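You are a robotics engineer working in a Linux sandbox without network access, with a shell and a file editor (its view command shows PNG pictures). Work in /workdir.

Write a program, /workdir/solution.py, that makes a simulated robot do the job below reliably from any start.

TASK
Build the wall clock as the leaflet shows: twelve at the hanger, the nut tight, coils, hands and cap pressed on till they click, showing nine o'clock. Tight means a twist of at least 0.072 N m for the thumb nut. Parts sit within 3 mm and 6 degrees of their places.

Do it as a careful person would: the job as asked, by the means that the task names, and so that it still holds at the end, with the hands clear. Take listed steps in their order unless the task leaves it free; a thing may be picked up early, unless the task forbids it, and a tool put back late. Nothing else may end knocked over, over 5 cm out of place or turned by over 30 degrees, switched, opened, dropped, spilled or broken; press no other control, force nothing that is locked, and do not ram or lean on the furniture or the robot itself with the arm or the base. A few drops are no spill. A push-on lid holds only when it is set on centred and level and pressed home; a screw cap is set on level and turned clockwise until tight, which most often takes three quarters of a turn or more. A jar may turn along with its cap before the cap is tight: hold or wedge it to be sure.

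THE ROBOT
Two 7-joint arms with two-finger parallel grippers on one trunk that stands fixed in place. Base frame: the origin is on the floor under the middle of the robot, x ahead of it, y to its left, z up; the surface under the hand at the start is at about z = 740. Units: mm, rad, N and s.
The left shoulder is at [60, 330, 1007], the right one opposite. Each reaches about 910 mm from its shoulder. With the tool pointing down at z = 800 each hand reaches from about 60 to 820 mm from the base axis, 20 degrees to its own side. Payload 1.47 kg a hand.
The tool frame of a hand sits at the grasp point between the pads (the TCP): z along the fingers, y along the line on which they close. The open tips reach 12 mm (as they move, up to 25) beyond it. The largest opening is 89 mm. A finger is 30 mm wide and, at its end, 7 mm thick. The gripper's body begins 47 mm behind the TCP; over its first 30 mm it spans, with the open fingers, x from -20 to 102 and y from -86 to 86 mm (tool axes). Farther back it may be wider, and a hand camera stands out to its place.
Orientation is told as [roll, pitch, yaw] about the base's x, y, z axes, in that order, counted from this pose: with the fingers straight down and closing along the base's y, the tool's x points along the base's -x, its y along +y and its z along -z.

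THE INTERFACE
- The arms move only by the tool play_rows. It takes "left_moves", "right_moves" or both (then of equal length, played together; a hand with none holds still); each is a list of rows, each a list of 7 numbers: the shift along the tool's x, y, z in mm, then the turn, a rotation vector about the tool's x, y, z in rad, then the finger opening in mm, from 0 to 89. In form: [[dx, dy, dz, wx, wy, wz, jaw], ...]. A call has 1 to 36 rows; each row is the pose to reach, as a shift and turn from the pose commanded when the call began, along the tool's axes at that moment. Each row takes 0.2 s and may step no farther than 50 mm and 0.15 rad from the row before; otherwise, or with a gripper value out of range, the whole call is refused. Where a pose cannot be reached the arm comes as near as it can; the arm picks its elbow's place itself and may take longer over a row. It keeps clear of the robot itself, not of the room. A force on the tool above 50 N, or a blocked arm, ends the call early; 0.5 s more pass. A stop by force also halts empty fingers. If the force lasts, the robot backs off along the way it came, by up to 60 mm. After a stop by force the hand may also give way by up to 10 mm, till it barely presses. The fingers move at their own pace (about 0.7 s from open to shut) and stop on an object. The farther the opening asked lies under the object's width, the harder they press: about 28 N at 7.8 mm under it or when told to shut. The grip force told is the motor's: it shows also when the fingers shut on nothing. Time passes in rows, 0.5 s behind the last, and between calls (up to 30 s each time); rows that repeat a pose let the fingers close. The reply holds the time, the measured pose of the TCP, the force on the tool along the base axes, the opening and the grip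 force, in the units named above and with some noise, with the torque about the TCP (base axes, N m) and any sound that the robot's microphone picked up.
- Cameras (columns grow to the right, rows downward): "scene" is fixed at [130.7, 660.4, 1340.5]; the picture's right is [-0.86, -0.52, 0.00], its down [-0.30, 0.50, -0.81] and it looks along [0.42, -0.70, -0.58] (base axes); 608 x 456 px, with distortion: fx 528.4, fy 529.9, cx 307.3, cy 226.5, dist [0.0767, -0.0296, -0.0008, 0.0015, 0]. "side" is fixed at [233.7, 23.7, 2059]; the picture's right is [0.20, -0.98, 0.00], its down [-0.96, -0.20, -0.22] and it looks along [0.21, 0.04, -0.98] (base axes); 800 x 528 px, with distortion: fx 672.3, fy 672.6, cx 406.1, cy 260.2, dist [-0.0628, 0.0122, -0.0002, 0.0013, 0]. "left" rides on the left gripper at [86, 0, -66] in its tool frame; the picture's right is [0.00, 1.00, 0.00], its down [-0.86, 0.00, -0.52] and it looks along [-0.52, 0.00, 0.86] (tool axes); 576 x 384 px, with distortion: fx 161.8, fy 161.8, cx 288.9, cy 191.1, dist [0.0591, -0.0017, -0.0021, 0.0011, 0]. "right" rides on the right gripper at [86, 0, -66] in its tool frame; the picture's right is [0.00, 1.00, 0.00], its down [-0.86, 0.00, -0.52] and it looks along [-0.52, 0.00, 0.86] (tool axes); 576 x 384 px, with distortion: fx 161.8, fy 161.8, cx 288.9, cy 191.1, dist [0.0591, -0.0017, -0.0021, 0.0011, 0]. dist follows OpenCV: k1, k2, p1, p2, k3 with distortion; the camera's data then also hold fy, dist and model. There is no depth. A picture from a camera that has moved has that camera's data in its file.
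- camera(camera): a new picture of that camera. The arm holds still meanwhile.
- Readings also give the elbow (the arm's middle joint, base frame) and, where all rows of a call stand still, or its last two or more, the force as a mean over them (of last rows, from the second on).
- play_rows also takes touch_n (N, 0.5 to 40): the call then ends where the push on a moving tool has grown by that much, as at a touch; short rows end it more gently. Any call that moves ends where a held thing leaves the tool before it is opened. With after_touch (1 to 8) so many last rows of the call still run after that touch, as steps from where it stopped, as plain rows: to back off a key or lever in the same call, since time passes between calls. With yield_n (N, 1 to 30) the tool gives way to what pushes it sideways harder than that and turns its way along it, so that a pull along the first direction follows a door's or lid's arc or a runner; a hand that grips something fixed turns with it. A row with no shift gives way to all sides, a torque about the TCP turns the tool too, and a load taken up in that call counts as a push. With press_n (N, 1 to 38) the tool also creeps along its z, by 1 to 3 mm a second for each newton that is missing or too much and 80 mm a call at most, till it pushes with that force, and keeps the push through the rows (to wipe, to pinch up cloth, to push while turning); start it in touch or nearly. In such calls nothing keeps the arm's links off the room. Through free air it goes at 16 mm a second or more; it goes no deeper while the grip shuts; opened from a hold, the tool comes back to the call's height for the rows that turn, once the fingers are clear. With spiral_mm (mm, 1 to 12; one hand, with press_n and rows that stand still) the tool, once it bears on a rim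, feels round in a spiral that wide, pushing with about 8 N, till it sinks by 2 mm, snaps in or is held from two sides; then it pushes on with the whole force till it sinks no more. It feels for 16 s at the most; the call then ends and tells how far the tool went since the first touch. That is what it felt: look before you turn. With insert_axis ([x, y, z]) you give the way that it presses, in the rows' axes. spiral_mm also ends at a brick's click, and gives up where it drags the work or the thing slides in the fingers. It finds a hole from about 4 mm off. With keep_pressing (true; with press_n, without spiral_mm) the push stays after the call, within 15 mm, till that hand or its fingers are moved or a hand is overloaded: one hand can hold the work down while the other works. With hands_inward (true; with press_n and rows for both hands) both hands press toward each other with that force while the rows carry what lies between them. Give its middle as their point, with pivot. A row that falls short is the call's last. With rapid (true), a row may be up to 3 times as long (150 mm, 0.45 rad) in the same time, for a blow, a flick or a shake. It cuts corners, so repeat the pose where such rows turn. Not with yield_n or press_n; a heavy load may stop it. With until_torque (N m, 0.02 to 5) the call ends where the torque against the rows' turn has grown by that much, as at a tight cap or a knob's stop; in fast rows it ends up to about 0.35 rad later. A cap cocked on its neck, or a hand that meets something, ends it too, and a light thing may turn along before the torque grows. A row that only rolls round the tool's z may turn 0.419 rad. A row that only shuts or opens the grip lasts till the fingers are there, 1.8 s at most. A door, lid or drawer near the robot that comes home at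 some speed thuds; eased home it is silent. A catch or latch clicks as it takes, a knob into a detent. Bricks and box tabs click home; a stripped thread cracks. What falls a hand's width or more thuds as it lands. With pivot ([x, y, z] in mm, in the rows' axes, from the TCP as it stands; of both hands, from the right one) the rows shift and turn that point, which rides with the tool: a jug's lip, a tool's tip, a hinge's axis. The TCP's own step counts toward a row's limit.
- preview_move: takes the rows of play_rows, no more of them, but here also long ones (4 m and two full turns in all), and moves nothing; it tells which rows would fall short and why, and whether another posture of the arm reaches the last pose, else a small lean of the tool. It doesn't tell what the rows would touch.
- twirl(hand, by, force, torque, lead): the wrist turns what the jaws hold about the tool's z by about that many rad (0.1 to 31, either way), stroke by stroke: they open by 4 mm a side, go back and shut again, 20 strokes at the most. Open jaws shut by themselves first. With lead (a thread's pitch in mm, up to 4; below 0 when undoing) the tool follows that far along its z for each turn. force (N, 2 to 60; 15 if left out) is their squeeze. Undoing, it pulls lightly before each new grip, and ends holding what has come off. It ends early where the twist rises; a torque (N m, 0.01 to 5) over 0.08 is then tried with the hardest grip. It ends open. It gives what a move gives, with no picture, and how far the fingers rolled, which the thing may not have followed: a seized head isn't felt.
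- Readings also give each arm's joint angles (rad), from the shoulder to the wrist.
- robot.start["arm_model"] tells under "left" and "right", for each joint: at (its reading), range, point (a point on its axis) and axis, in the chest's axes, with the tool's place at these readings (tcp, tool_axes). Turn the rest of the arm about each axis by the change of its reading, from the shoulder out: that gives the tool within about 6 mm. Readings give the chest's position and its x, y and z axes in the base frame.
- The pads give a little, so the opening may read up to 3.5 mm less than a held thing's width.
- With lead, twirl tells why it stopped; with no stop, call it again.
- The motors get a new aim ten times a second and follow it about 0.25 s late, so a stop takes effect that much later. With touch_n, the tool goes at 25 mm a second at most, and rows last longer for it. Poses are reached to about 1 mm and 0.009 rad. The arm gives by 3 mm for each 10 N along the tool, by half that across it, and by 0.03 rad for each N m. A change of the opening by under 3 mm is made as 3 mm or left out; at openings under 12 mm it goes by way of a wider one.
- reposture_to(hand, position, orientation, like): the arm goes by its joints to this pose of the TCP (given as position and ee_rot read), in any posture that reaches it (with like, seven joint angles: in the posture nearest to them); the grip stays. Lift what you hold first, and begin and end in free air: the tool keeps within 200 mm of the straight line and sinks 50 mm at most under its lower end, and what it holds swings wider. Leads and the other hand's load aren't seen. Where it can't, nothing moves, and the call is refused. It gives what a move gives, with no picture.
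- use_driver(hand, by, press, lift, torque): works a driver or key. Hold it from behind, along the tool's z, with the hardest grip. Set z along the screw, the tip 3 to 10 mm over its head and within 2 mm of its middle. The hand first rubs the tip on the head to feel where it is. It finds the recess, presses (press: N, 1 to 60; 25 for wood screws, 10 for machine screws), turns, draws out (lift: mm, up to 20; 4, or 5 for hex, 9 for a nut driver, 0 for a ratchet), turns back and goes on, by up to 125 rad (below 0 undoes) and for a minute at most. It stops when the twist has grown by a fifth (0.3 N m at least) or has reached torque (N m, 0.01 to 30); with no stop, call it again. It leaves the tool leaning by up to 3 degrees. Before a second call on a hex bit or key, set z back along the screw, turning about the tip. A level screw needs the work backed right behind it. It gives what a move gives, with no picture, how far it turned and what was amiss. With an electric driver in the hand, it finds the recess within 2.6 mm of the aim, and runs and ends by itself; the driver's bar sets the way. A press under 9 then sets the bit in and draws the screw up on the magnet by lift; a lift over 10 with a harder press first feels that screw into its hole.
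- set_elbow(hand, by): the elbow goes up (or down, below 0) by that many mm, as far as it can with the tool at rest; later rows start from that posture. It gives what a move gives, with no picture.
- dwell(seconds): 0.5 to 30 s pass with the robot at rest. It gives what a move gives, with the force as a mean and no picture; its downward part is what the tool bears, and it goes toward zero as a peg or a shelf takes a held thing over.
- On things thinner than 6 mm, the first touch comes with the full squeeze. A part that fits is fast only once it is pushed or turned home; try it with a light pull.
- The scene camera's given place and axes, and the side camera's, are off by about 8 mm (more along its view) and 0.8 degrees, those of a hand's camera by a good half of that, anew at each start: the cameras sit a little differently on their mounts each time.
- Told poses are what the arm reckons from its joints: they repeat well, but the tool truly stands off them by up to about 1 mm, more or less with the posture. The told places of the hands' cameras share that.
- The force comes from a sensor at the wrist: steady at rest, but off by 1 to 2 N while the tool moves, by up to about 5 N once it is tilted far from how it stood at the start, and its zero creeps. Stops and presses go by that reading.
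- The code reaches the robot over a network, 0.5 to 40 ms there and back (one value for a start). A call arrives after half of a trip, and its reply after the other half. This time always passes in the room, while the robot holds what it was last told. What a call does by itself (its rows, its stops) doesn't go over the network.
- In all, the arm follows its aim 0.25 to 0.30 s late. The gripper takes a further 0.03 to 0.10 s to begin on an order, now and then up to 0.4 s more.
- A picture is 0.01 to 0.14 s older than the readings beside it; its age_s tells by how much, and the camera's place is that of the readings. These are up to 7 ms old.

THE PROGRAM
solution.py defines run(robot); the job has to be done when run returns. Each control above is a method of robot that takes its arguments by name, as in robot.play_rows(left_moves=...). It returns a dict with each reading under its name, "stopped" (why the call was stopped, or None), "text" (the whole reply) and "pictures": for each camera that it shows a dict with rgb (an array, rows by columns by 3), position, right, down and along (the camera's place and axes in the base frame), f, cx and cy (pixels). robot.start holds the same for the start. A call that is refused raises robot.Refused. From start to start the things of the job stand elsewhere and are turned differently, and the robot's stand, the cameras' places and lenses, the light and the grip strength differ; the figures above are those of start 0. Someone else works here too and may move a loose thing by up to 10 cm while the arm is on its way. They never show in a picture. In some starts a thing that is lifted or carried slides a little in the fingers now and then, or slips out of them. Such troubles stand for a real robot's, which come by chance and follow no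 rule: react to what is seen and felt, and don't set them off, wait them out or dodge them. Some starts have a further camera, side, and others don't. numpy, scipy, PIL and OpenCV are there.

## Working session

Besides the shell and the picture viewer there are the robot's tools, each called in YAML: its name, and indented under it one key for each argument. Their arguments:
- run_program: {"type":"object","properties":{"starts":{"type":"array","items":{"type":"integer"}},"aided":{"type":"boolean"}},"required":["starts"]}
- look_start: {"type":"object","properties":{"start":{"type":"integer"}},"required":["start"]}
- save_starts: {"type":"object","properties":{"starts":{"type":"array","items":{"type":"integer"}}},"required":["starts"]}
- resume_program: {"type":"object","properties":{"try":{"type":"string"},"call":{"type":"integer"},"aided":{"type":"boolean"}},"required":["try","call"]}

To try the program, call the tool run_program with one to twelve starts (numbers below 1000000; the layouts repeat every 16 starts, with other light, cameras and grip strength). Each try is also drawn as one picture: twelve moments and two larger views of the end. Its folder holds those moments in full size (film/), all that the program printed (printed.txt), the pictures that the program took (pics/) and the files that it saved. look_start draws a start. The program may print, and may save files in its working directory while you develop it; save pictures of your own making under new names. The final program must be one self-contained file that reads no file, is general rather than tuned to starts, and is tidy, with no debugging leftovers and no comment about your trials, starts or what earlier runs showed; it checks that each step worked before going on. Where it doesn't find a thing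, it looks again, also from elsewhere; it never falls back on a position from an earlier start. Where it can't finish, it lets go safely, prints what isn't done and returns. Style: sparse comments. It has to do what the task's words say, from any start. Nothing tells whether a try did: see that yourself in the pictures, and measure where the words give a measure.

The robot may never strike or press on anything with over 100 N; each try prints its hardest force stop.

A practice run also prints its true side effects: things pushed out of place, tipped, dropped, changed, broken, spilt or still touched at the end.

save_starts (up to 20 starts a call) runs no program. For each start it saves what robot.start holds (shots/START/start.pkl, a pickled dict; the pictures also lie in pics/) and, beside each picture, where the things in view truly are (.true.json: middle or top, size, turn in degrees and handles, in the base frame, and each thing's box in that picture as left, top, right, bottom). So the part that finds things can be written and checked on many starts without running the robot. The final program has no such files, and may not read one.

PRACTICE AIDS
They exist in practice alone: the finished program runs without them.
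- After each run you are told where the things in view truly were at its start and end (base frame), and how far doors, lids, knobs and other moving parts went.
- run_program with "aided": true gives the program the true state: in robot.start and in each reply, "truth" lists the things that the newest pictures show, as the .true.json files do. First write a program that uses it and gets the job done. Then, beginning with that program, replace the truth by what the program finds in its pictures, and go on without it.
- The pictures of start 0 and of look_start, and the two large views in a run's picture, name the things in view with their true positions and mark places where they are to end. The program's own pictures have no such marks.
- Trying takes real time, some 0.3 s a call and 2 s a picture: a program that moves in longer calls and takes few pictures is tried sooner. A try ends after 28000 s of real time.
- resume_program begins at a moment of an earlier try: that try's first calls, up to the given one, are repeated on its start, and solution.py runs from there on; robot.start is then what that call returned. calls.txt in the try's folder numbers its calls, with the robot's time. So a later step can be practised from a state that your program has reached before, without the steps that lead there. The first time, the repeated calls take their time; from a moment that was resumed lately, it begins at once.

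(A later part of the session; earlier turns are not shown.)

```bash
cd /workdir && cat p6_read.py && cat p5_find.py
```

```text
def rough_face(centre, views):
    """Where the face lies, flat or aslant, by the outline of its pink plate within the rim."""
    eyes, rays = np.zeros((2, 0, 3))
    for view in views:
        green = cv2.GaussianBlur(tones(np.log(view.rgb + 12))[..., 2], (0, 0), 0.8)
        disc = centre + grid(70, 7)
        pink = np.percentile(sample(green, view.project(disc)), 20)
        patch = patch_at(np.uint8(green < pink + 0.14), view, disc)
        for contour in cv2.findContours(np.uint8(patch), cv2.RETR_EXTERNAL, cv2.CHAIN_APPROX_NONE)[0]:
            pixels = contour[sample(cv2.erode(view.open, np.ones((9, 9))), contour[:, 0]) > 0, 0]
            if len(pixels) and pink < -0.1:
                eyes, rays = np.vstack([eyes, [view.place] * len(pixels)]), np.vstack([rays, view.rays(pixels)])

    def misses(pose):
        axes = spin(vec(*pose[3:], 0) / 70)
        starts, ways = (eyes - pose[:3]) @ axes, rays @ axes
        return np.max([apart(starts + ways * (z - starts[:, 2:]) / ways[:, 2:], 0) for z in (4, 12)], 0) - 74

    pose = vec(*centre, 0, 0)
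    for scale in (8, 3, 1) if len(rays) else ():
        pose = least_squares(misses, pose, loss="cauchy", f_scale=scale).x
    return Body("face", pose[:3], spin(vec(*pose[3:], 0) / 70))


def read_overview(bench, views):
    """Finds the board, the case, the face and the movement; tells whether the first three are in sight."""
    plan = Plan(vec(0, 0, 0), 0, (280, 960), (-420, 580), 3.0, lambda points: BOARD_TOP)
    image, valid = plan.blend(views)
    tone = tones(image)
    light, warm, green = np.moveaxis(tone - np.median(tone[valid], 0), -1, 0)
    cells = plan.largest(valid & (green - warm / 2 > 0.2) & (green > 0.05), 15)
    if len(cells) * plan.cell ** 2 < 0.5 * 280 * 560:
        return False
    centre, sides, angle = cv2.minAreaRect(np.float32(cells[:, :2]))
    board = Body("board", vec(*centre, BOARD_TOP), spin(UP * wrap(rad(angle + 90 * (sides[0] > sides[1])), math.pi)))
    bench.board = fit(slide(board, views, grid(12, 2)), views, freedom=FLAT)
    local = (plan.points - board.p) @ board.axes
    near = valid & (np.abs(local[..., 0] + 70) < 255) & (np.abs(local[..., 1]) < 420)
    pink = plan.largest(near & (green < -0.17))
    if len(pink) * plan.cell ** 2 < 6000:
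        return False
    face = rough_face(pink.mean(0) + 15 * UP, views)
    if bench.face_on:
        bench.face.p[:2] = bench.case.p[:2] = face.p[:2]
        return True
    bench.face = face
    if not bench.case or apart(bench.face.p, board.world(CASE_PLACE)) > 165:
        cases = [Body("case", board.world(CASE_PLACE), spin(UP * rad(yaw))) for yaw in range(0, 360, 6)]
        bench.case = fit(best_of(slide(case, views, grid(14, 2)) for case in cases), views, freedom=FLAT)
    if not bench.movement_in:
        ground = np.median(light[valid & (np.abs(local[..., :2]) < (136, 276)).all(-1)])
        dark = near & (light < ground - 0.4) & (warm < 0.1) & (green < 0.1) & (apart(plan.points, bench.face.p) > 88)
        lump = plan.largest(cv2.morphologyEx(np.uint8(dark), cv2.MORPH_OPEN, np.ones((7, 7))))
        bench.movement = Body("movement", lump.mean(0), solids=[Tube(45, 0, 56)]) if len(lump) else None
    return True


def blockers(bench):
    """The big things, whose images would otherwise be taken for small ones."""
    case, face, on = bench.case, bench.face, bench.face_on
    things = [Body("case", case.p, case.axes, [Tube(81, 0, 36, 72 * on), box((70, 106), (-14, 14), (0, 21), 50)]),
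              Body("face", face.p, face.axes, face.solids[2:] if on else [Tube(82, -10, 14)])]
    return things + bench.surroundings() + ([bench.movement] if bench.movement else [])


def read_survey(bench, views):
    plan = Plan(bench.board.p, bench.board.yaw, (-370, 180), (-460, 400), 1.5, lambda points: bench.level_at(points) + 4)
    bench.spots = find_spots(plan, views, blockers(bench))


def update_spots(bench, views, kind, place):
    """Renews the spots around a place from close views, and gives the one there that looks most like this kind."""
    plan = Plan(place, bench.board.yaw, (-70, 70), (-70, 70), 1.0, lambda points: bench.level_at(points) + 4)
    fresh = [spot for spot in find_spots(plan, views, blockers(bench)) if apart(spot.p, place) < 52]
    bench.spots = [spot for spot in bench.spots if apart(spot.p, place) > 48] + fresh
    fresh = [spot for spot in fresh if spot.unlike[kind] < 6]
    return min(fresh, key=lambda spot: spot.unlike[kind] + apart(spot.p, place) / 12).p if fresh else None


def identify(bench, kind, place, views):
    body = locate(kind, place, bench, views)
    if kind == "coil" and body.score < locate("nut", place, bench, views).score:
        return None
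    return body if body.score > (0.26 if kind == "cap" else 0.4) else None


def find_dial(face, views):
    """The face's pose by its holes, with twelve at the gold mark on its rim."""
    rough = rough_face(face.p, views)
    angles = np.radians(np.arange(360))
    ring = rough.world(vec(*[radius * heading(angle) + 12.5 * UP for angle in angles for radius in (73.5, 75.5)]))
    warmth = np.ma.array([tones(np.log(view.colours(ring) + 12))[:, 1] for view in views], mask=[~view.sees(ring) for view in views])
    warmth = np.ma.median(warmth, 0).filled(-1).reshape(-1, 2).min(1)
    twelve = angles[ndimage.uniform_filter1d(warmth, 5, mode="wrap").argmax()]
    guesses = [Body("dial", rough.p, rough.axes @ spin(UP * (twelve + rad(turn)))) for turn in range(-4, 5)]
    return fit(best_of(slide(dial, views, grid(4, 0.8, (-2, 0, 2))) for dial in guesses), views, (2, 1.5, 1, 0.8))


def hinge(body, point, axis):
    return np.r_[np.cross(axis, body.middle - point), axis]


def held_as_seen(body, view):
    """How the part lies in the fingers, where it can have sunk and turned but hardly shifted."""
    kind, sinks = body.kind, np.arange(-12, 3, 0.4)[:, None] * UP
    if kind == "dial":
        seen = fit(body.copy(), [view], (3, 2, 1.2, 0.8, 0.8))
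    else:
        turning, point = kind in (*POINTING, "movement"), body.world(GRIPS[kind][1])
        turns = np.radians(np.arange(-14, 15, 2)) if turning else [0]
        seen = best_of(slide(Body(kind, body.p, spin(UP * turn) @ body.axes), [view], sinks) for turn in turns)
        hinges = [hinge(seen, point, axis) for axis in (UP, view.tool[:, 1]) if turning]
        fit(seen, [view], (1.5, 1, 0.8), np.array([FREE[2], np.r_[view.tool[:, 1], 0, 0, 0], *hinges]))
    if seen.score < 0.25 or np.linalg.norm(seen.p - body.p) > (7 if kind == "movement" else 2.8) or seen.tilt > rad(6):
        raise Trouble(f"the {NAMES[kind]} has slid in the fingers")
    if kind in ("dial", "movement"):
        return seen
    return Body(kind, vec(*body.p[:2], seen.p[2]), spin(UP * seen.yaw))


def on_post(kind, seat, views, clock):
    """The pose over its seat that would suit the part best; its score tells whether the part is there."""
    yaws = np.radians(np.arange(0, 360, 4)) if kind in POINTING else [0]
    rises = np.arange(-1, 10, 0.5)[:, None] * UP
    body = best_of(slide(Body(kind, seat, spin(UP * yaw)), views, rises, [clock]) for yaw in yaws)
    return fit(body, views, (1.5, 1, 0.8), np.array([FREE[2], hinge(body, seat, UP)]), [clock])


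def topped(nut, top):
    """The nut looks the same either way up, so it is turned to match the way its top was last known to point."""
    return nut if nut.axes[:, 2] @ top >= 0 else Body("nut", nut.world(7.5 * UP), nut.axes @ spin(vec(math.pi, 0, 0)))


class Plan:
    """A grid over the table onto which pictures are redrawn as seen from above."""

    def __init__(self, centre, yaw, xs, ys, cell, level):
        x, y = np.meshgrid(np.arange(*xs, cell), np.arange(*ys, cell), indexing="ij")
        self.points = centre * vec(1, 1, 0) + np.stack([x, y, 0 * x], -1) @ spin(UP * yaw).T
        self.points[..., 2] = level(self.points)
        self.cell = cell

    def redraw(self, view, blockers=()):
        """Log colours, and a weight that is 0 where the view doesn't show the surface."""
        rays = view.place - self.points
        valid = view.sees(self.points) & (rays[..., 2] > 0.45 * np.linalg.norm(rays, axis=-1))
        for body in blockers:
            near = valid & (apart(self.points, body.p) < 260)
            climb = rays[near] / rays[near][:, 2:]
            valid[near] = np.min([body.distance(self.points[near] + rise * climb) for rise in range(0, 56, 5)], 0) > 4
        weight = valid * (rays[..., 2] / np.linalg.norm(rays, axis=-1)) ** 4 / np.linalg.norm(rays, axis=-1)
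        return np.log(view.colours(self.points) + 12), weight

    def blend(self, views):
        drawn = [self.redraw(view) for view in views]
        total = sum(weight for _, weight in drawn)
        return sum(image * weight[..., None] for image, weight in drawn) / (total[..., None] + 1e-12), total > 0

    def largest(self, mask, close=5):
        mask = cv2.morphologyEx(mask.astype(np.uint8), cv2.MORPH_CLOSE, np.ones((close, close)))
        count, labels, stats, _ = cv2.connectedComponentsWithStats(cv2.morphologyEx(mask, cv2.MORPH_OPEN, np.ones((3, 3))))
        return self.points[labels == 1 + stats[1:, 4].argmax()] if count > 1 else np.zeros((0, 3))


def tones(image):
    """Brightness, warmth and greenness of log colours."""
    red, green, blue = np.moveaxis(image, -1, 0)
    return np.stack([(red + green + blue) / 3, red - blue, green - (red + blue) / 2], -1).astype(np.float32)


def contrast(image, valid, cell, gains):
    """How far each cell's tones stand off the surface around it, those tones, and that surface's."""
    nearest = ndimage.distance_transform_edt(~valid, return_distances=False, return_indices=True)
    rough = cv2.GaussianBlur(image * valid[..., None], (0, 0), 8 / cell) / (
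        cv2.GaussianBlur(valid.astype(np.float32), (0, 0), 8 / cell)[..., None] + 1e-9)
    filled = np.where(valid[..., None], image, rough[tuple(nearest)])
    coded = np.uint8(np.clip((filled - 2.4) * 78, 0, 255))
    ground = tones(cv2.medianBlur(coded, int(24 / cell) * 2 + 1) / 78 + 2.4)
    seen = cv2.GaussianBlur(tones(filled), (0, 0), 0.7)
    gap = np.linalg.norm((seen - ground) * gains, axis=-1)
    for axis in (0, 1):
        stride, length = round(9 / cell), seen.shape[axis]
        stripe = np.median([np.take(seen, np.clip(np.arange(length) + k * stride, 0, length - 1), axis) for k in range(-7, 8)], 0)
        gap = np.minimum(gap, np.linalg.norm((seen - stripe) * gains, axis=-1) * 1.2)
    return gap, seen, ground


# Darkness, least warmth, contrast 5 to 10 mm out, and darkness of the middle.
LOOKS = {"coil": (-0.22, 0.3, 0.45, -0.05), "nut": (-0.48, 0.62, 0.56, -0.8), "cap": (-0.13, 0.17, 0.17, 0.05),
         "hour": (-0.6, -0.8, 0.55, -0.8), "minute": (-0.85, 0.08, 0.4, -0.85)}


class Spot(Body):
    """Something small that lies there, and how unlike each kind of part it looks."""

    def __init__(self, p, look=None):
        super().__init__("spot", p)
        self.unlike = {kind: 2.5 if look is None else np.linalg.norm(np.subtract(look, usual) / vec(0.15, 0.17, 0.1, 0.25))
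                       for kind, usual in LOOKS.items()}


def find_spots(plan, views, blockers, least=0.14):
    """On the clock's face only colour counts, so that its numerals aren't taken for things."""
    on_face = plan.points[..., 2] > LOOSE_TOP
    gains = np.where(on_face[..., None], vec(0, 1.2, 2.2), vec(1, 1.5, 2))
    total, stand, seen, offs = np.full(on_face.shape, 1e-12), 0, 0, 0
    for view in views:
        image, weight = plan.redraw(view, blockers)
        if not weight.any():
            continue
        gap, tone, ground = contrast(image, weight > 0, plan.cell, gains)
        weight = weight * cv2.erode(np.uint8(weight > 0), np.ones((3, 3)))
        total, stand = total + weight, stand + weight * np.minimum(gap, 0.6)
        seen, offs = seen + weight[..., None] * tone, offs + weight[..., None] * (tone - ground)
    stand, seen, offs = stand / total, seen / total[..., None], offs / total[..., None]
    smooth = cv2.GaussianBlur(stand, (0, 0), 4 / plan.cell)
    peaks = (smooth == ndimage.maximum_filter(smooth, int(11 / plan.cell) * 2 + 1)) & (smooth > least)
    spots = []
    for index in map(tuple, np.argwhere(peaks)):
        weight = stand ** 2 * (apart(plan.points, plan.points[index]) < 13)
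        p = (plan.points * weight[..., None]).sum((0, 1)) / weight.sum()
        away = apart(plan.points, p)
        disc, ring = away < 8, (away > 5) & (away < 10)
        look = (np.percentile(offs[disc, 0], 25), np.percentile(seen[disc, 1], 20), np.median(stand[ring]),
                np.median(offs[away < 3, 0]))
        spots.append(Spot(vec(*p[:2], plan.points[index][2] - 4), None if on_face[index] else look))
    return spots


def slide(body, views, shifts, others=()):
    """Moves the body by whichever shift lays its edges best on the pictures' and scores it."""
    total, count = np.zeros(len(shifts)), 1e-9
    for view in views:
        points, tangents = seen_edges(body, view, others)
        if len(points) > 3:
            every = 1 + len(points) // 150
            points, tangents = points[::every], tangents[::every]
            pixels, _, twice = view.edge_normals(points, tangents)
            rates = np.stack([view.project(points + axis) - view.project(points - axis) for axis in np.eye(3) / 2])
            found = sample(view.soft_tensor, pixels + np.tensordot(shifts, rates, 1))
            total += np.maximum(np.einsum("spk,pk->sp", found, np.float32(twice)), 0).sum(1)
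            count += len(points)
    body.p, body.score = body.p + shifts[total.argmax()], total.max() / count
    return body


def best_of(bodies):
    return max(bodies, key=lambda body: body.score)


def grid(span, step, heights=(0,)):
    steps = np.arange(-span, span + 0.01, step)
    return vec(*[(x, y, z) for x in steps for y in steps for z in heights if math.hypot(x, y) <= 1.1 * span])


def resting(kind, axes, centre, level):
    body = Body(kind, 0 * UP, axes)
    body.p = vec(*(centre - body.middle)[:2], level - body.skin()[:, 2].min())
    return body


def tipped_axes(tilts, around):
    return [leaning(towards, rad(tilt)) for tilt in tilts
            for towards in np.linspace(0, 2 * math.pi, 1 + int(around * math.sin(rad(tilt))), endpoint=False)]


def colour_cue(body, views):
    """Credit for a dark hole and a pale pearl wherever this pose would show them, a debit where they are missing."""
    def tone(view, points):
        return tones(np.log(view.colours(points) + 12))

    credit = 0.0
    for view in views:
        eye = unit(view.place - body.p)
        facing = -eye @ body.axes[:, 2]
        if body.kind in ("coil", "cap") and facing > 0.2 and view.sees(body.p):
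            radii = (1.3, 7) if body.kind == "coil" else (0.6, 3.3)
            hole, ring = (np.median(tone(view, body.world(circle(0 * UP, r)[:, :3]))[:, 0]) for r in radii)
            credit += min(1, facing / 0.6) * np.clip((ring - hole - 0.12) / 0.3, -0.6, 1)
        pearl = body.world(11.9 * UP)
        if body.kind == "coil" and facing < 0.2 and view.sees(pearl):
            patch = tone(view, np.vstack([circle(pearl, r, eye)[:, :3] for r in (1.5, 3)]))
            wood = tone(view, body.world(circle(8 * UP, 8)[:, :3]))
            credit += np.clip((np.median(wood[:, 1]) - np.percentile(patch[:, 1], 75) - 0.06) / 0.15, -1, 1)
    return 0.15 * credit / len(views)


def colour_mask(kind, view, around):
    """The pixels that are blue, for the hour hand, or else black."""
    tone = tones(np.log(view.rgb + 12))
    light, warm, green = np.moveaxis(tone, -1, 0)
    ground = np.percentile(sample(light, view.project(around)), 60)
    return np.uint8(warm < -0.45 if kind == "hour" else (light < ground - 0.55) & (abs(warm) < 0.45) & (green > -0.17))


def patch_at(mask, view, points):
    """The connected patch of the mask on which most of the points fall."""
    labels = cv2.connectedComponents(mask * view.open)[1]
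    hit = sample(np.float32(labels), view.project(points).round()).astype(int)
    return labels == (np.bincount(hit[hit > 0]).argmax() if hit.any() else -1)


def hand_guesses(kind, centre, views):
    """Carves the clock hand out of the space by the views, and lays the model along it either way round."""
    cells = centre + np.stack(np.meshgrid(*[np.arange(-48, 48, 1.5)] * 2, np.arange(-11, 45, 1.5)), -1)
    hits, misses = np.zeros((2, *cells.shape[:3]))
    for view in views:
        pixels = view.project(cells)
        shown = sample(view.open, pixels) > 0
        hit = sample(colour_mask(kind, view, centre + grid(30, 5)), pixels) > 0
        hits, misses = hits + (shown & hit), misses + (shown & ~hit)
    guesses = []
    for share in (9, 2.6):
        labels, _ = ndimage.label((hits >= 2) & (hits > share * misses), np.ones((3, 3, 3)))
        near = labels[(apart(cells, centre) < 14) & (labels > 0)]
        if len(near) < 20:
            continue
        cloud = cells[labels == np.bincount(near).argmax()]
        along = np.linalg.svd(cloud - cloud.mean(0), full_matrices=False)[2][0]
        for way, roll in itertools.product((along, -along), (0, 25, -25, 60, -60, 100, -100, 150, -150, 180)):
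            hub = cloud.mean(0) + way * (np.percentile((cloud - cloud.mean(0)) @ way, 2) + 6)
            side = unit(np.cross(UP, way))
            axes = np.c_[way, side, np.cross(way, side)] @ spin(vec(rad(roll), 0, 0))
            guesses.append(Body(kind, hub - 3 * axes[:, 2], axes))
    return guesses


def box_guesses(centre, views):
    """Poses of the movement, however it lies, whose box casts outlines like the black patches in the views."""
    ways = vec(*[heading(k * math.pi / 8)[:2] for k in range(16)])
    outlines, across, through = [], 1e-6 * np.eye(3), 1e-6 * centre
    for view in views:
        mask = cv2.morphologyEx(colour_mask("movement", view, centre + grid(80, 10)), cv2.MORPH_OPEN, np.ones((7, 7)))
        patch = patch_at(mask, view, centre + grid(30, 3, (5, 20)))
        if patch.any():
            reach = (np.argwhere(patch)[:, ::-1] @ ways.T).max(0)
            ray = view.rays(reach @ ways / 8)
            off_ray = np.eye(3) - np.outer(ray, ray)
            outlines.append((view, reach))
            across, through = across + off_ray, through + off_ray @ view.place
    if len(outlines) < 2:
        return []
    middle = np.linalg.solve(across, through)
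    turns = Rotation.random(4000, 0).as_matrix()
    corners = middle + vec(*itertools.product((-27.5, 27.5), (-27.5, 27.5), (-7.5, 7.5))) @ turns.transpose(0, 2, 1)
    misfit = sum(np.abs((view.project(corners) @ ways.T).max(1) - reach).sum(1) for view, reach in outlines)
    alike = [turns[k] @ spin(vec(flip, 0, 0)) @ spin(UP * quarter * math.pi / 2)
             for k in np.argsort(misfit)[:3] for flip in (0, math.pi) for quarter in range(4)]
    return [fit(Body("movement", middle - axes @ MIDDLES["movement"], axes), views, (6, 4, 3)) for axes in alike]


def upright_guesses(kind, centre, bench, views):
    """Finds the hub or the shaft by itself, then turns the part about it."""
    core, others = SHAFT if kind == "movement" else SOLIDS[kind][:1], bench.screens(centre)
    cores = [slide(Body(kind, vec(*place[:2], level), solids=core), views, grid(9, 1.3), others)
             for place in centre + grid(28, 14) for level in set(bench.level_at(place + grid(8, 8)))]
    p = fit(best_of(cores), views, (1.5, 1), SHIFTS[:2], others).p
    turned = [slide(Body(kind, p, spin(UP * rad(yaw))), views, grid(0, 1), others) for yaw in range(0, 360, 3)]
    return sorted(turned, key=lambda body: -body.score)[:2]


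def settle(body, views, freedom, others):
    fit(body, views, (2.5, 1.8, 1.2), freedom, others)
    again = slide(body.copy(), views, grid(1.5, 0.5, (-1, -0.5, 0, 0.5, 1) if freedom[:, 2].any() else (0,)), others)
    return best_of(fit(one, views, (1.2, 0.8, 0.8), freedom, others) for one in (body, again))


def locate(kind, centre, bench, views):
    """The pose of such a part near centre that the views bear out best; its score tells how well."""
    others, levels = bench.screens(centre), bench.level_at(centre + grid(14, 7))
    low, top = max(levels.min(), bench.level_at(centre) - 12), min(levels.max(), bench.level_at(centre) + 12)
    centre = vec(*centre[:2], top)
    if kind == "movement":
        guesses, shifts = upright_guesses(kind, centre, bench, views) + box_guesses(centre, views), grid(2, 1, (-1, 0, 1))
    elif kind in POINTING:
        guesses = hand_guesses(kind, centre, views) + upright_guesses(kind, centre, bench, views)
        shifts = grid(3, 1, (-2, -1, 0, 1, 2))
    else:
        tilts = {"coil": (0, 20, 40, 90, 120, 140, 160), "nut": (0, 20, 40, 65, 90), "cap": (0, 180)}[kind]
        guesses = [resting(kind, axes, centre, top) for axes in tipped_axes(tilts, 15)]
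        shifts = grid(9, 1.3, {low - top, *np.arange(0, low - top, -2.5)})
    for body in guesses:
        slide(body, views, shifts, others)
        body.score += colour_cue(body, views)
    guesses.sort(key=lambda body: -body.score)
    fitted = [settle(body.copy(), views, SHIFTS if kind == "cap" else FREE, others) for body in guesses[:6]]
    if kind == "cap":
        middle = best_of(fitted).middle
        fitted = [fit(Body(kind, middle - 5 * axes[:, 2], axes), views, (0.8, 0.8), SHIFTS, others)
                  for axes in tipped_axes(range(60, 181, 15), 20)]
    fitted = [body for body in fitted if body.tilt > LEVEL or body.p[2] > bench.level_at(body.middle) + 3]
    for guess in sorted(guesses, key=lambda body: body.tilt > 0.3)[:3 if kind in ("movement", *POINTING) else 1]:
        for level in set(bench.level_at(guess.middle + grid(3, 3))):
            flat = slide(Body(kind, vec(*guess.p[:2], level), spin(UP * guess.yaw)), views, grid(4, 0.8), others)
            flat = settle(flat, views, FLAT, others)
            flat.score = fit(flat.copy(), views, (0.8, 0.8), SHIFTS, others).score + 0.025
            fitted.append(flat)
    for body in fitted:
        gap = bench.support(body.skin()).min()
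        body.score += colour_cue(body, views) - 0.03 * max(0, gap - 0.8, -gap - 1.5)
    return best_of(fitted)
```

```bash
cd /workdir && cat p1_base.py p2_shapes.py p3_view.py
```

```text
import contextlib
import itertools
import math
from functools import cached_property, lru_cache

import cv2
import numpy as np
from scipy import ndimage
from scipy.optimize import least_squares
from scipy.spatial.transform import Rotation

DOWN = np.diag([-1.0, 1.0, -1.0])
UP = np.array([0.0, 0.0, 1.0])
LENS_PLACE = np.array([86.3, 0.0, -66.5])
LENS_AXES = np.array([[0, -0.856, -0.517], [1, 0, 0], [0, -0.517, 0.856]])
rad = math.radians


def vec(*values):
    return np.array(values, float)


def unit(v):
    return v / np.linalg.norm(v, axis=-1, keepdims=True)


def wrap(angle, period=2 * math.pi):
    return (angle + period / 2) % period - period / 2


def apart(a, b):
    """The distance between points as seen from above."""
    return np.linalg.norm((a - b)[..., :2], axis=-1)


def heading(angle):
    return vec(math.cos(angle), math.sin(angle), 0)


def bearing(v):
    return math.atan2(v[1], v[0])


def spin(rotvec):
    return cv2.Rodrigues(np.asarray(rotvec, float))[0]


def spin_of(matrix):
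    return Rotation.from_matrix(matrix).as_rotvec()


def leaning(towards, tilt, yaw=0.0):
    return spin(heading(towards + math.pi / 2) * tilt) @ spin(UP * yaw)


def tool_axes(azimuth, tilt=0.0):
    """Fingers down with the camera toward azimuth; a positive tilt raises the camera."""
    return spin(UP * (azimuth + math.pi)) @ spin([0, tilt, 0]) @ DOWN


def tip_depth(jaw):
    return math.sqrt(55.0 ** 2 - (jaw / 2 - 9) ** 2) - 30.04


def straight(start, goal, step=40.0):
    shift, turn = goal[0] - start[0], spin_of(goal[1] @ start[1].T)
    count = max(1, math.ceil(np.linalg.norm(shift) / step), math.ceil(np.linalg.norm(turn) / 0.14))
    return [(start[0] + shift * k / count, spin(turn * k / count) @ start[1]) for k in range(1, count + 1)]


class Chain:
    def __init__(self, start, side):
        model = start["arm_model"][side]
        chest, origin = np.array(start["chest axes"]).T, np.array(start["chest position"])
        self.at, self.range = np.array(model["at"]), np.array(model["range"])
        self.points = np.array(model["point"] + [model["tcp"]]) @ chest.T + origin
        self.axes = unit(np.array(model["axis"]) @ chest.T)
        self.tool = Rotation.from_matrix(chest @ np.array(model["tool_axes"]).T).as_matrix()

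    def forward(self, q):
        turned, points, axes = np.eye(3), [self.points[0]], []
        for i in range(7):
            axes.append(turned @ self.axes[i])
            turned = turned @ spin(self.axes[i] * (q[i] - self.at[i]))
            points.append(points[-1] + turned @ (self.points[i + 1] - self.points[i]))
        return np.array(points), np.array(axes), turned @ self.tool

    def solve(self, p, axes, q):
        q = np.array(q, float)
        for _ in range(40):
            points, joint_axes, tool = self.forward(q)
            error = np.r_[(p - points[7]) / 300, spin_of(axes @ tool.T), -q[2]]
            if np.abs(error).max() < 5e-4:
                return q
            jac = np.vstack([np.cross(joint_axes, points[7] - points[:7]).T / 300, joint_axes.T, np.eye(7)[2]])
            step = np.linalg.solve(jac.T @ jac + 1e-4 * np.eye(7), jac.T @ error)
            q += step * min(1, 0.4 / np.abs(step).max())
        return None

    def posture(self, p, axes):
        """Joint angles with the elbow straight up, or None where the pose is out of easy reach."""
        azimuth = bearing(p - 247 * axes[:, 2] - self.points[0])
        q = vec(azimuth * self.axes[0][2], 0.4, 0, 1.7, 0, 1.0, 0)
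        _, joint_axes, tool = self.forward(q)
        q[6] = spin_of(axes @ tool.T) @ joint_axes[6]
        q = self.solve(p, axes, q)
        if q is None:
            return None
        q = wrap(q)
        inside = (q > self.range[:, 0] + 0.1) & (q < self.range[:, 1] - 0.1)
        return q if inside.all() and q[3] > 0.62 else None


def line(a, b, gap=1.5):
    a, b = np.array(a, float), np.array(b, float)
    count = max(2, round(np.linalg.norm(b - a) / gap))
    shares = (np.arange(count)[:, None] + 0.5) / count
    return np.c_[a + shares * (b - a), np.tile(unit(b - a), (count, 1))]


def circle(centre, radius, axis=UP, gap=1.5):
    angles = np.linspace(0, 2 * math.pi, int(np.clip(2 * math.pi * radius / gap, 10, 120)), endpoint=False)[:, None]
    first = unit(np.cross(axis, vec(0.31, 0.89, 0.13)))
    outward = np.cos(angles) * first + np.sin(angles) * np.cross(axis, first)
    return np.c_[centre + radius * outward, np.cross(axis, outward)]


class Tube:
    """Solids give their distance to points, and the edges seen from an eye as rows of point and tangent."""

    def __init__(self, radius, low, high, hole=0.0, at=(0.0, 0.0)):
        self.radius, self.low, self.high, self.hole, self.at = radius, low, high, hole, vec(*at, 0)
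        self.rims = np.vstack([circle(self.at + z * UP, r) for z in (low, high) for r in (radius, hole) if r])

    def distance(self, p):
        r = np.hypot(p[..., 0] - self.at[0], p[..., 1] - self.at[1])
        across = np.maximum(r - self.radius, self.hole - r) if self.hole else r - self.radius
        return np.maximum(across, np.maximum(self.low - p[..., 2], p[..., 2] - self.high))

    def edges(self, eye):
        towards = eye - self.at
        swing = math.acos(min(1, self.radius / max(1e-6, math.hypot(*towards[:2]))))
        feet = [self.at + self.radius * heading(bearing(towards) + side * swing) for side in (-1, 1) if swing]
        return np.vstack([self.rims] + [line(foot + self.low * UP, foot + self.high * UP) for foot in feet])


class Prism:
    def __init__(self, corners, low, high, gap=2.0):
        self.low, self.high = low, high
        feet = np.c_[corners, np.zeros(len(corners))]
        ends = np.roll(feet, -1, 0)
        self.normals = unit(np.cross(ends - feet, UP))
        self.levels = (self.normals * feet).sum(1)
        self.lines = np.vstack([line(a + z * UP, b + z * UP, gap) for a, b in zip(feet, ends) for z in (low, high)]
                               + [line(a + low * UP, a + high * UP, gap) for a in feet if high - low > 5])

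    def distance(self, p):
        return np.maximum((p @ self.normals.T - self.levels).max(-1), np.maximum(self.low - p[..., 2], p[..., 2] - self.high))

    def edges(self, eye):
        return self.lines


def box(xs, ys, zs, gap=3.0):
    return Prism([(xs[0], ys[0]), (xs[1], ys[0]), (xs[1], ys[1]), (xs[0], ys[1])], *zs, gap)


def pointer(half, shoulder, length, thick):
    return Prism([(4, -half), (shoulder, -half), (length, 0), (shoulder, half), (4, half)], 0, thick, 1.5)


class Ball:
    def __init__(self, radius, z, cut=None):
        self.radius, self.centre = radius, z * UP
        self.cut = z - radius if cut is None else cut

    def distance(self, p):
        return np.maximum(np.linalg.norm(p - self.centre, axis=-1) - self.radius, self.cut - p[..., 2])

    def edges(self, eye):
        outline = circle(self.centre, self.radius, unit(eye - self.centre), 1.0)
        rim = circle(self.cut * UP, math.sqrt(max(0.01, self.radius ** 2 - (self.centre[2] - self.cut) ** 2)), gap=1.0)
        facing = ((rim[:, :3] - self.centre) * (eye - rim[:, :3])).sum(1) > 0
        shown = (facing != (eye[2] < self.cut)) & (self.cut > self.centre[2] - self.radius)
        return np.vstack([outline[outline[:, 2] > self.cut], rim[shown]])


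class Marks:
    def __init__(self, *rows):
        self.rows = np.vstack(rows)

    def distance(self, p):
        return np.full(p.shape[:-1], 999.0)

    def edges(self, eye):
        return self.rows


@lru_cache(64)
def skin_of(solids):
    rows = np.vstack([solid.edges(vec(*eye) * 999) for solid in solids for eye in ((1, 0, 0), (0, 1, 0), (1, 1, 0))])
    return np.unique(rows[:, :3].round(1), axis=0)


class Body:
    """Solids at a pose; a body can itself be a solid of another."""

    def __init__(self, kind, p, axes=np.eye(3), solids=None):
        self.kind, self.p, self.axes = kind, np.array(p, float), axes
        self.solids = solids or SOLIDS[kind]
        self.score = 0.0

    @property
    def middle(self):
        return self.world(MIDDLES.get(self.kind, 0 * UP))

    @property
    def tilt(self):
        return math.acos(np.clip(self.axes[2, 2], -1, 1))

    @property
    def yaw(self):
        return bearing(self.axes[:, 0])

    def copy(self):
        return Body(self.kind, self.p, self.axes, self.solids)

    def skin(self):
        return self.world(skin_of(tuple(self.solids)))

    def within(self, p, axes):
        return Body(self.kind, (self.p - p) @ axes, axes.T @ self.axes, self.solids)

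    def riding(self, p, axes):
        return Body(self.kind, p + axes @ self.p, axes @ self.axes, self.solids)

    def world(self, local):
        return self.p + local @ self.axes.T

    def distance(self, points):
        local = (points - self.p) @ self.axes
        return np.min([solid.distance(local) for solid in self.solids], 0)

    def edges(self, eye):
        rows = np.vstack([solid.edges((eye - self.p) @ self.axes) for solid in self.solids])
        points, tangents = self.world(rows[:, :3]), rows[:, 3:] @ self.axes.T
        return np.c_[points, tangents][~self.hides(points, eye)]

    def hides(self, points, eye):
        steps = vec(0.6, 1.4, 2.5, 4, 6.5, 10, 14, 19, 25, 33, 42)[:, None, None]
        return self.distance(points + steps * unit(eye - points)).min(0) < -0.12


# Each part stands on its own z = 0; its x points to twelve, or along a clock hand.
PINS = [60 * heading(k * math.pi / 2) for k in range(4)]
BAY = [box(sorted((x0 - 8, x1 - 8)), sorted((side * y0, side * 32)), (8, 16.6))
       for side in (1, -1) for x0, x1, y0 in ((-32, 32, 28.75), (28.75, 32, 14), (-28.75, -32, 14))]
SHAFT = [Tube(4, 15, 28.7), Tube(2.6, 28.7, 36.8), Tube(1.5, 36.8, 48.4)]
SOLIDS = {
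    "board": [box((-140, 140), (-280, 280), (-12, 0), 8)],
    "case": [Tube(78, 8, 23.4, 70), box((76, 104), (-12, 12), (18, 20)), *BAY,
             *[Tube(r, low, high, at=pin[:2]) for pin in PINS for r, low, high in ((6.2, 8, 24), (2.8, 24, 33.6))]],
    "face": [Tube(80, 0, 4), Tube(79, 4, 12, 72.5)],
    "dial": [Marks(circle(4 * UP, 4.05, gap=1.0), *[circle(pin + 4 * UP, 3.35, gap=1.0) for pin in PINS])],
    "movement": [box((-35.6, 19.4), (-27.5, 27.5), (0, 15)), *SHAFT],
    "coil": [Tube(10.4, 0, 8, 3.0), Ball(4.5, 11.9)],
    "nut": [Tube(10.9, 0, 7.5, 4.3)],
    "hour": [Tube(6.9, 0, 6.8, 2.7), pointer(2.4, 25.5, 31, 3.6)],
    "minute": [Tube(5.9, 0, 6.7, 1.7), pointer(2.25, 37.3, 45.5, 3.8)],
    "cap": [Ball(6.5, 5.0, 0)],
    "pin": [Tube(2.8, 4, 9.6)],
    "shaft": SHAFT,
    "spot": [Tube(11, 0, 17)],
}
MIDDLES = {"movement": vec(-8, 0, 8), "coil": vec(0, 0, 5), "nut": vec(0, 0, 4), "hour": vec(7, 0, 3),
           "minute": vec(14, 0, 3), "cap": vec(0, 0, 5)}
POINTING = {"hour": math.pi / 2, "minute": 0.0}
LEVEL = rad(9)


FAINT = 0.04
TINTS = np.float32([[0.33, 0.33, 0.33], [0.8, 0, -0.8], [-0.4, 0.8, -0.4]])


def sample(image, pixels):
    flat = np.asarray(pixels, np.float32).reshape(-1, 2)
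    padded = np.vstack([flat, np.zeros((-len(flat) % 512, 2), np.float32)]).reshape(-1, 512, 2)
    values = cv2.remap(image, padded, None, cv2.INTER_LINEAR, borderMode=cv2.BORDER_REPLICATE)
    return values.reshape(-1, *image.shape[2:])[:len(flat)].reshape(np.shape(pixels)[:-1] + image.shape[2:])


def finger_hulls(jaw):
    half, tip = jaw / 2, tip_depth(jaw)
    blocks = [(16.5, [(half - 0.5, tip), (half + 7.5, tip), (half - 0.5, tip - 40), (half + 7.5, tip - 40)]),
              (13, [(half + 7, tip - 12), (half + 13, tip - 14), (half + 3, tip - 42), (half + 15, tip - 42)]),
              (18, [(half + 2, tip - 36), (half + 16, tip - 34), (half + 24, tip - 58), (64, -70), (9, -70)]),
              (28, [(0, -46), (50, -46), (0, -70), (50, -70)])]
    return [vec(*[(x, side * y, z) for y, z in corners for x in (-width, width)])
            for side in (1, -1) for width, corners in blocks]


class View:
    def __init__(self, picture, tcp, tool, jaw, mount):
        self.rgb = np.asarray(picture["rgb"])[..., :3].astype(np.float32)
        self.focal = vec(picture["f"], picture.get("fy", picture["f"]))
        self.centre = vec(picture["cx"], picture["cy"])
        self.dist = np.asarray(picture.get("dist", np.zeros(5)), float)
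        self.tcp, self.tool, self.jaw = tcp, tool, jaw
        self.set_mount(mount)

    def set_mount(self, mount):
        self.place = self.tcp + self.tool @ (LENS_PLACE + mount[:3])
        self.axes = self.tool @ spin(mount[3:6]) @ LENS_AXES
        self.open = np.zeros(self.rgb.shape[:2], np.uint8)
        self.open[4:-4, 4:-4] = 1
        for hull in finger_hulls(self.jaw):
            pixels = cv2.convexHull(np.int32(self.project(self.tcp + hull @ self.tool.T) * 16))
            cv2.fillConvexPoly(self.open, pixels, 0, shift=4)

    def project(self, points):
        local = (points - self.place) @ self.axes
        depth = np.maximum(local[..., 2], 1e-3)
        x, y = np.clip(local[..., 0] / depth, -3, 3), np.clip(local[..., 1] / depth, -3, 3)
        k1, k2, p1, p2, k3 = self.dist
        r2 = np.minimum(x * x + y * y, 9.0)
        gain = 1 + r2 * (k1 + r2 * (k2 + r2 * k3))
        u = x * gain + 2 * p1 * x * y + p2 * (r2 + 2 * x * x)
        v = y * gain + p1 * (r2 + 2 * y * y) + 2 * p2 * x * y
        return np.stack([u, v], -1) * self.focal + self.centre

    def rays(self, pixels):
        flat = (np.asarray(pixels, float).reshape(-1, 1, 2) - self.centre) / self.focal
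        flat = cv2.undistortPointsIter(flat, np.eye(3), self.dist, None, None, (3, 30, 1e-7)).reshape(-1, 2)
        return unit(np.c_[flat, np.ones(len(flat))] @ self.axes.T).reshape(np.shape(pixels)[:-1] + (3,))

    def sees(self, points):
        """Whether points are in the picture and not behind a finger."""
        return sample(self.open, self.project(points)) > 0

    def colours(self, points):
        return sample(self.rgb, self.project(points))

    @cached_property
    def tensor(self):
        """Squared relative contrast by doubled direction, at twice the picture's size."""
        fine = cv2.GaussianBlur(cv2.resize(self.rgb, None, fx=2, fy=2, interpolation=cv2.INTER_CUBIC), (0, 0), 1.1)
        light = cv2.GaussianBlur(fine.mean(2), (0, 0), 6) + 20
        fine = cv2.transform(fine, TINTS)
        gx, gy = cv2.Sobel(fine, -1, 1, 0) / 4, cv2.Sobel(fine, -1, 0, 1) / 4
        return np.dstack([(gx * gx - gy * gy).sum(2), 2 * (gx * gy).sum(2)]) / light[..., None] ** 2

    @cached_property
    def soft_tensor(self):
        size = np.linalg.norm(self.tensor, axis=-1, keepdims=True)
        return cv2.resize(cv2.GaussianBlur(self.tensor / (size + 4 * FAINT ** 2), (0, 0), 1.5), None, fx=0.5, fy=0.5)

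    def edge_normals(self, points, tangents):
        pixels = self.project(points)
        along = unit(self.project(points + 0.3 * tangents) - pixels + 1e-9)
        x, y = along[:, 1], -along[:, 0]
        return pixels, np.c_[x, y], np.c_[x * x - y * y, 2 * x * y]

    def edge_offsets(self, points, tangents, reach):
        """For each model edge point: the way across the edge, how far along it the picture's edge lies
        (mm), the pixels per mm, and how clear that edge is (0 to 1)."""
        across = unit(np.cross(points - self.place, tangents))
        pixels, normal, twice = self.edge_normals(points, tangents)
        scale = ((self.project(points + 0.3 * across) - pixels) * normal).sum(-1) / 0.3
        steps = np.arange(-math.ceil(reach * 3) - 1, math.ceil(reach * 3) + 2) / 2
        tensor = sample(self.tensor, 2 * (pixels[:, None] + steps[:, None] * normal[:, None]) + 0.5)
        energy = np.sqrt(np.maximum((tensor * twice[:, None]).sum(-1), 0))
        before, middle, after = energy[:, :-2], energy[:, 1:-1], energy[:, 2:]
        peak = (middle > before) & (middle >= after)
        places = steps[1:-1] + 0.25 * (after - before) / np.maximum(2 * middle - before - after, 1e-9) * peak
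        clear = peak * middle ** 2 / (middle ** 2 + FAINT ** 2)
        best = np.arange(len(points)), (clear * middle ** 0.3 * np.exp(-0.5 * (places / reach) ** 2)).argmax(1)
        return across * np.sign(scale)[:, None], places[best] / np.abs(scale), np.abs(scale), clear[best]


FINGER_EDGES = np.vstack([line((-14.4, 0.27, -20), (-14.4, 0.27, -7), 1), line((-10, 0.3, -1.15), (9, 0.3, -1.15), 1),
                          line((16, 3, -2.6), (16, 5.5, -2.6), 1), line((16, 6.8, -5), (16, 6.8, -13), 1)])


def edge_terms(view, points, tangents, reach):
    """Least-squares terms in pixels: the move of a point across its edge, the miss, and a weight."""
    across, offset, scale, clear = view.edge_offsets(points, tangents, reach)
    return across * scale[:, None], offset * scale, clear / (1 + (2 * offset * scale / reach) ** 2)


def seen_edges(body, view, others=()):
    points, tangents = np.hsplit(body.edges(view.place), 2)
    keep = view.sees(points)
    for other in others:
        keep &= ~other.hides(points, view.place)
    return points[keep], tangents[keep]


FREE = np.eye(6)
SHIFTS, FLAT = FREE[:3], FREE[[0, 1, 5]]


def fit(body, views, reaches=(3, 2, 1.2, 0.8), freedom=FREE, others=()):
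    """Draws the body's edges onto those in the pictures; freedom's rows are the allowed shifts and turns."""
    for reach in reaches:
        middle = body.middle
        normal, push, agree, count = np.diag([1, 1, 1, 60, 60, 60]) * 0.5 / reach, np.zeros(6), 0.0, 1e-9
        for view in views:
            points, tangents = seen_edges(body, view, others)
            if len(points) > 3:
                across, miss, weight = edge_terms(view, points, tangents, reach)
                jac = np.c_[across, np.cross(points - middle, across)]
                normal, push = normal + jac.T @ (jac * weight[:, None]), push + jac.T @ (weight * miss)
                agree, count = agree + weight.sum(), count + len(points)
        step = freedom.T @ np.linalg.solve(freedom @ normal @ freedom.T, freedom @ push)
        body.axes = spin(step[3:]) @ body.axes
        body.p = body.p + middle + step[:3] - body.middle
        body.score = agree / count
    return body


def finger_points(view):
    rows = np.vstack([(FINGER_EDGES + vec(0, view.jaw / 2, tip_depth(view.jaw), 0, 0, 0)) * vec(1, side, 1, 1, side, 1)
                      for side in (1, -1)])
    return view.tcp + rows[:, :3] @ view.tool.T, rows[:, 3:] @ view.tool.T


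def calibrate(mount, finger_views, dial=None, dial_views=()):
    """The camera's shift and turn on its mount, from the fingers' outlines and the dial's holes."""
    level = dial.p[2] if dial else 0
    stiff = np.r_[[0.04] * 3, [1.2e4] * 3, 0, 0, 0.5, 0] + 1e-6
    for reach in ((8, 6, 4) if dial is None else ()) + (2.5, 2, 1.5, 1, 0.8):
        normal = np.diag(stiff)
        push = -stiff * np.r_[mount, 0, 0, dial.p[2] - level if dial else 0, 0]
        for view in [*finger_views, *dial_views]:
            view.set_mount(mount)
            on_dial = view in dial_views
            points, tangents = seen_edges(dial, view) if on_dial else finger_points(view)
            if len(points):
                across, miss, weight = edge_terms(view, points, tangents, reach)
                moved = np.c_[across, np.cross(points - dial.p, across)[:, 2]] if on_dial else np.zeros((len(miss), 4))
                jac = np.c_[-across @ view.tool, -np.cross(points - view.place, across) @ view.tool, moved]
                weight = weight * (0.3 if on_dial else 1.0)
                normal, push = normal + jac.T @ (jac * weight[:, None]), push + jac.T @ (weight * miss)
        step = np.linalg.solve(normal, push)
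        mount = mount + step[:6]
        if dial:
            dial.p, dial.axes = dial.p + step[6:9], spin(step[9] * UP) @ dial.axes
    return mount
```

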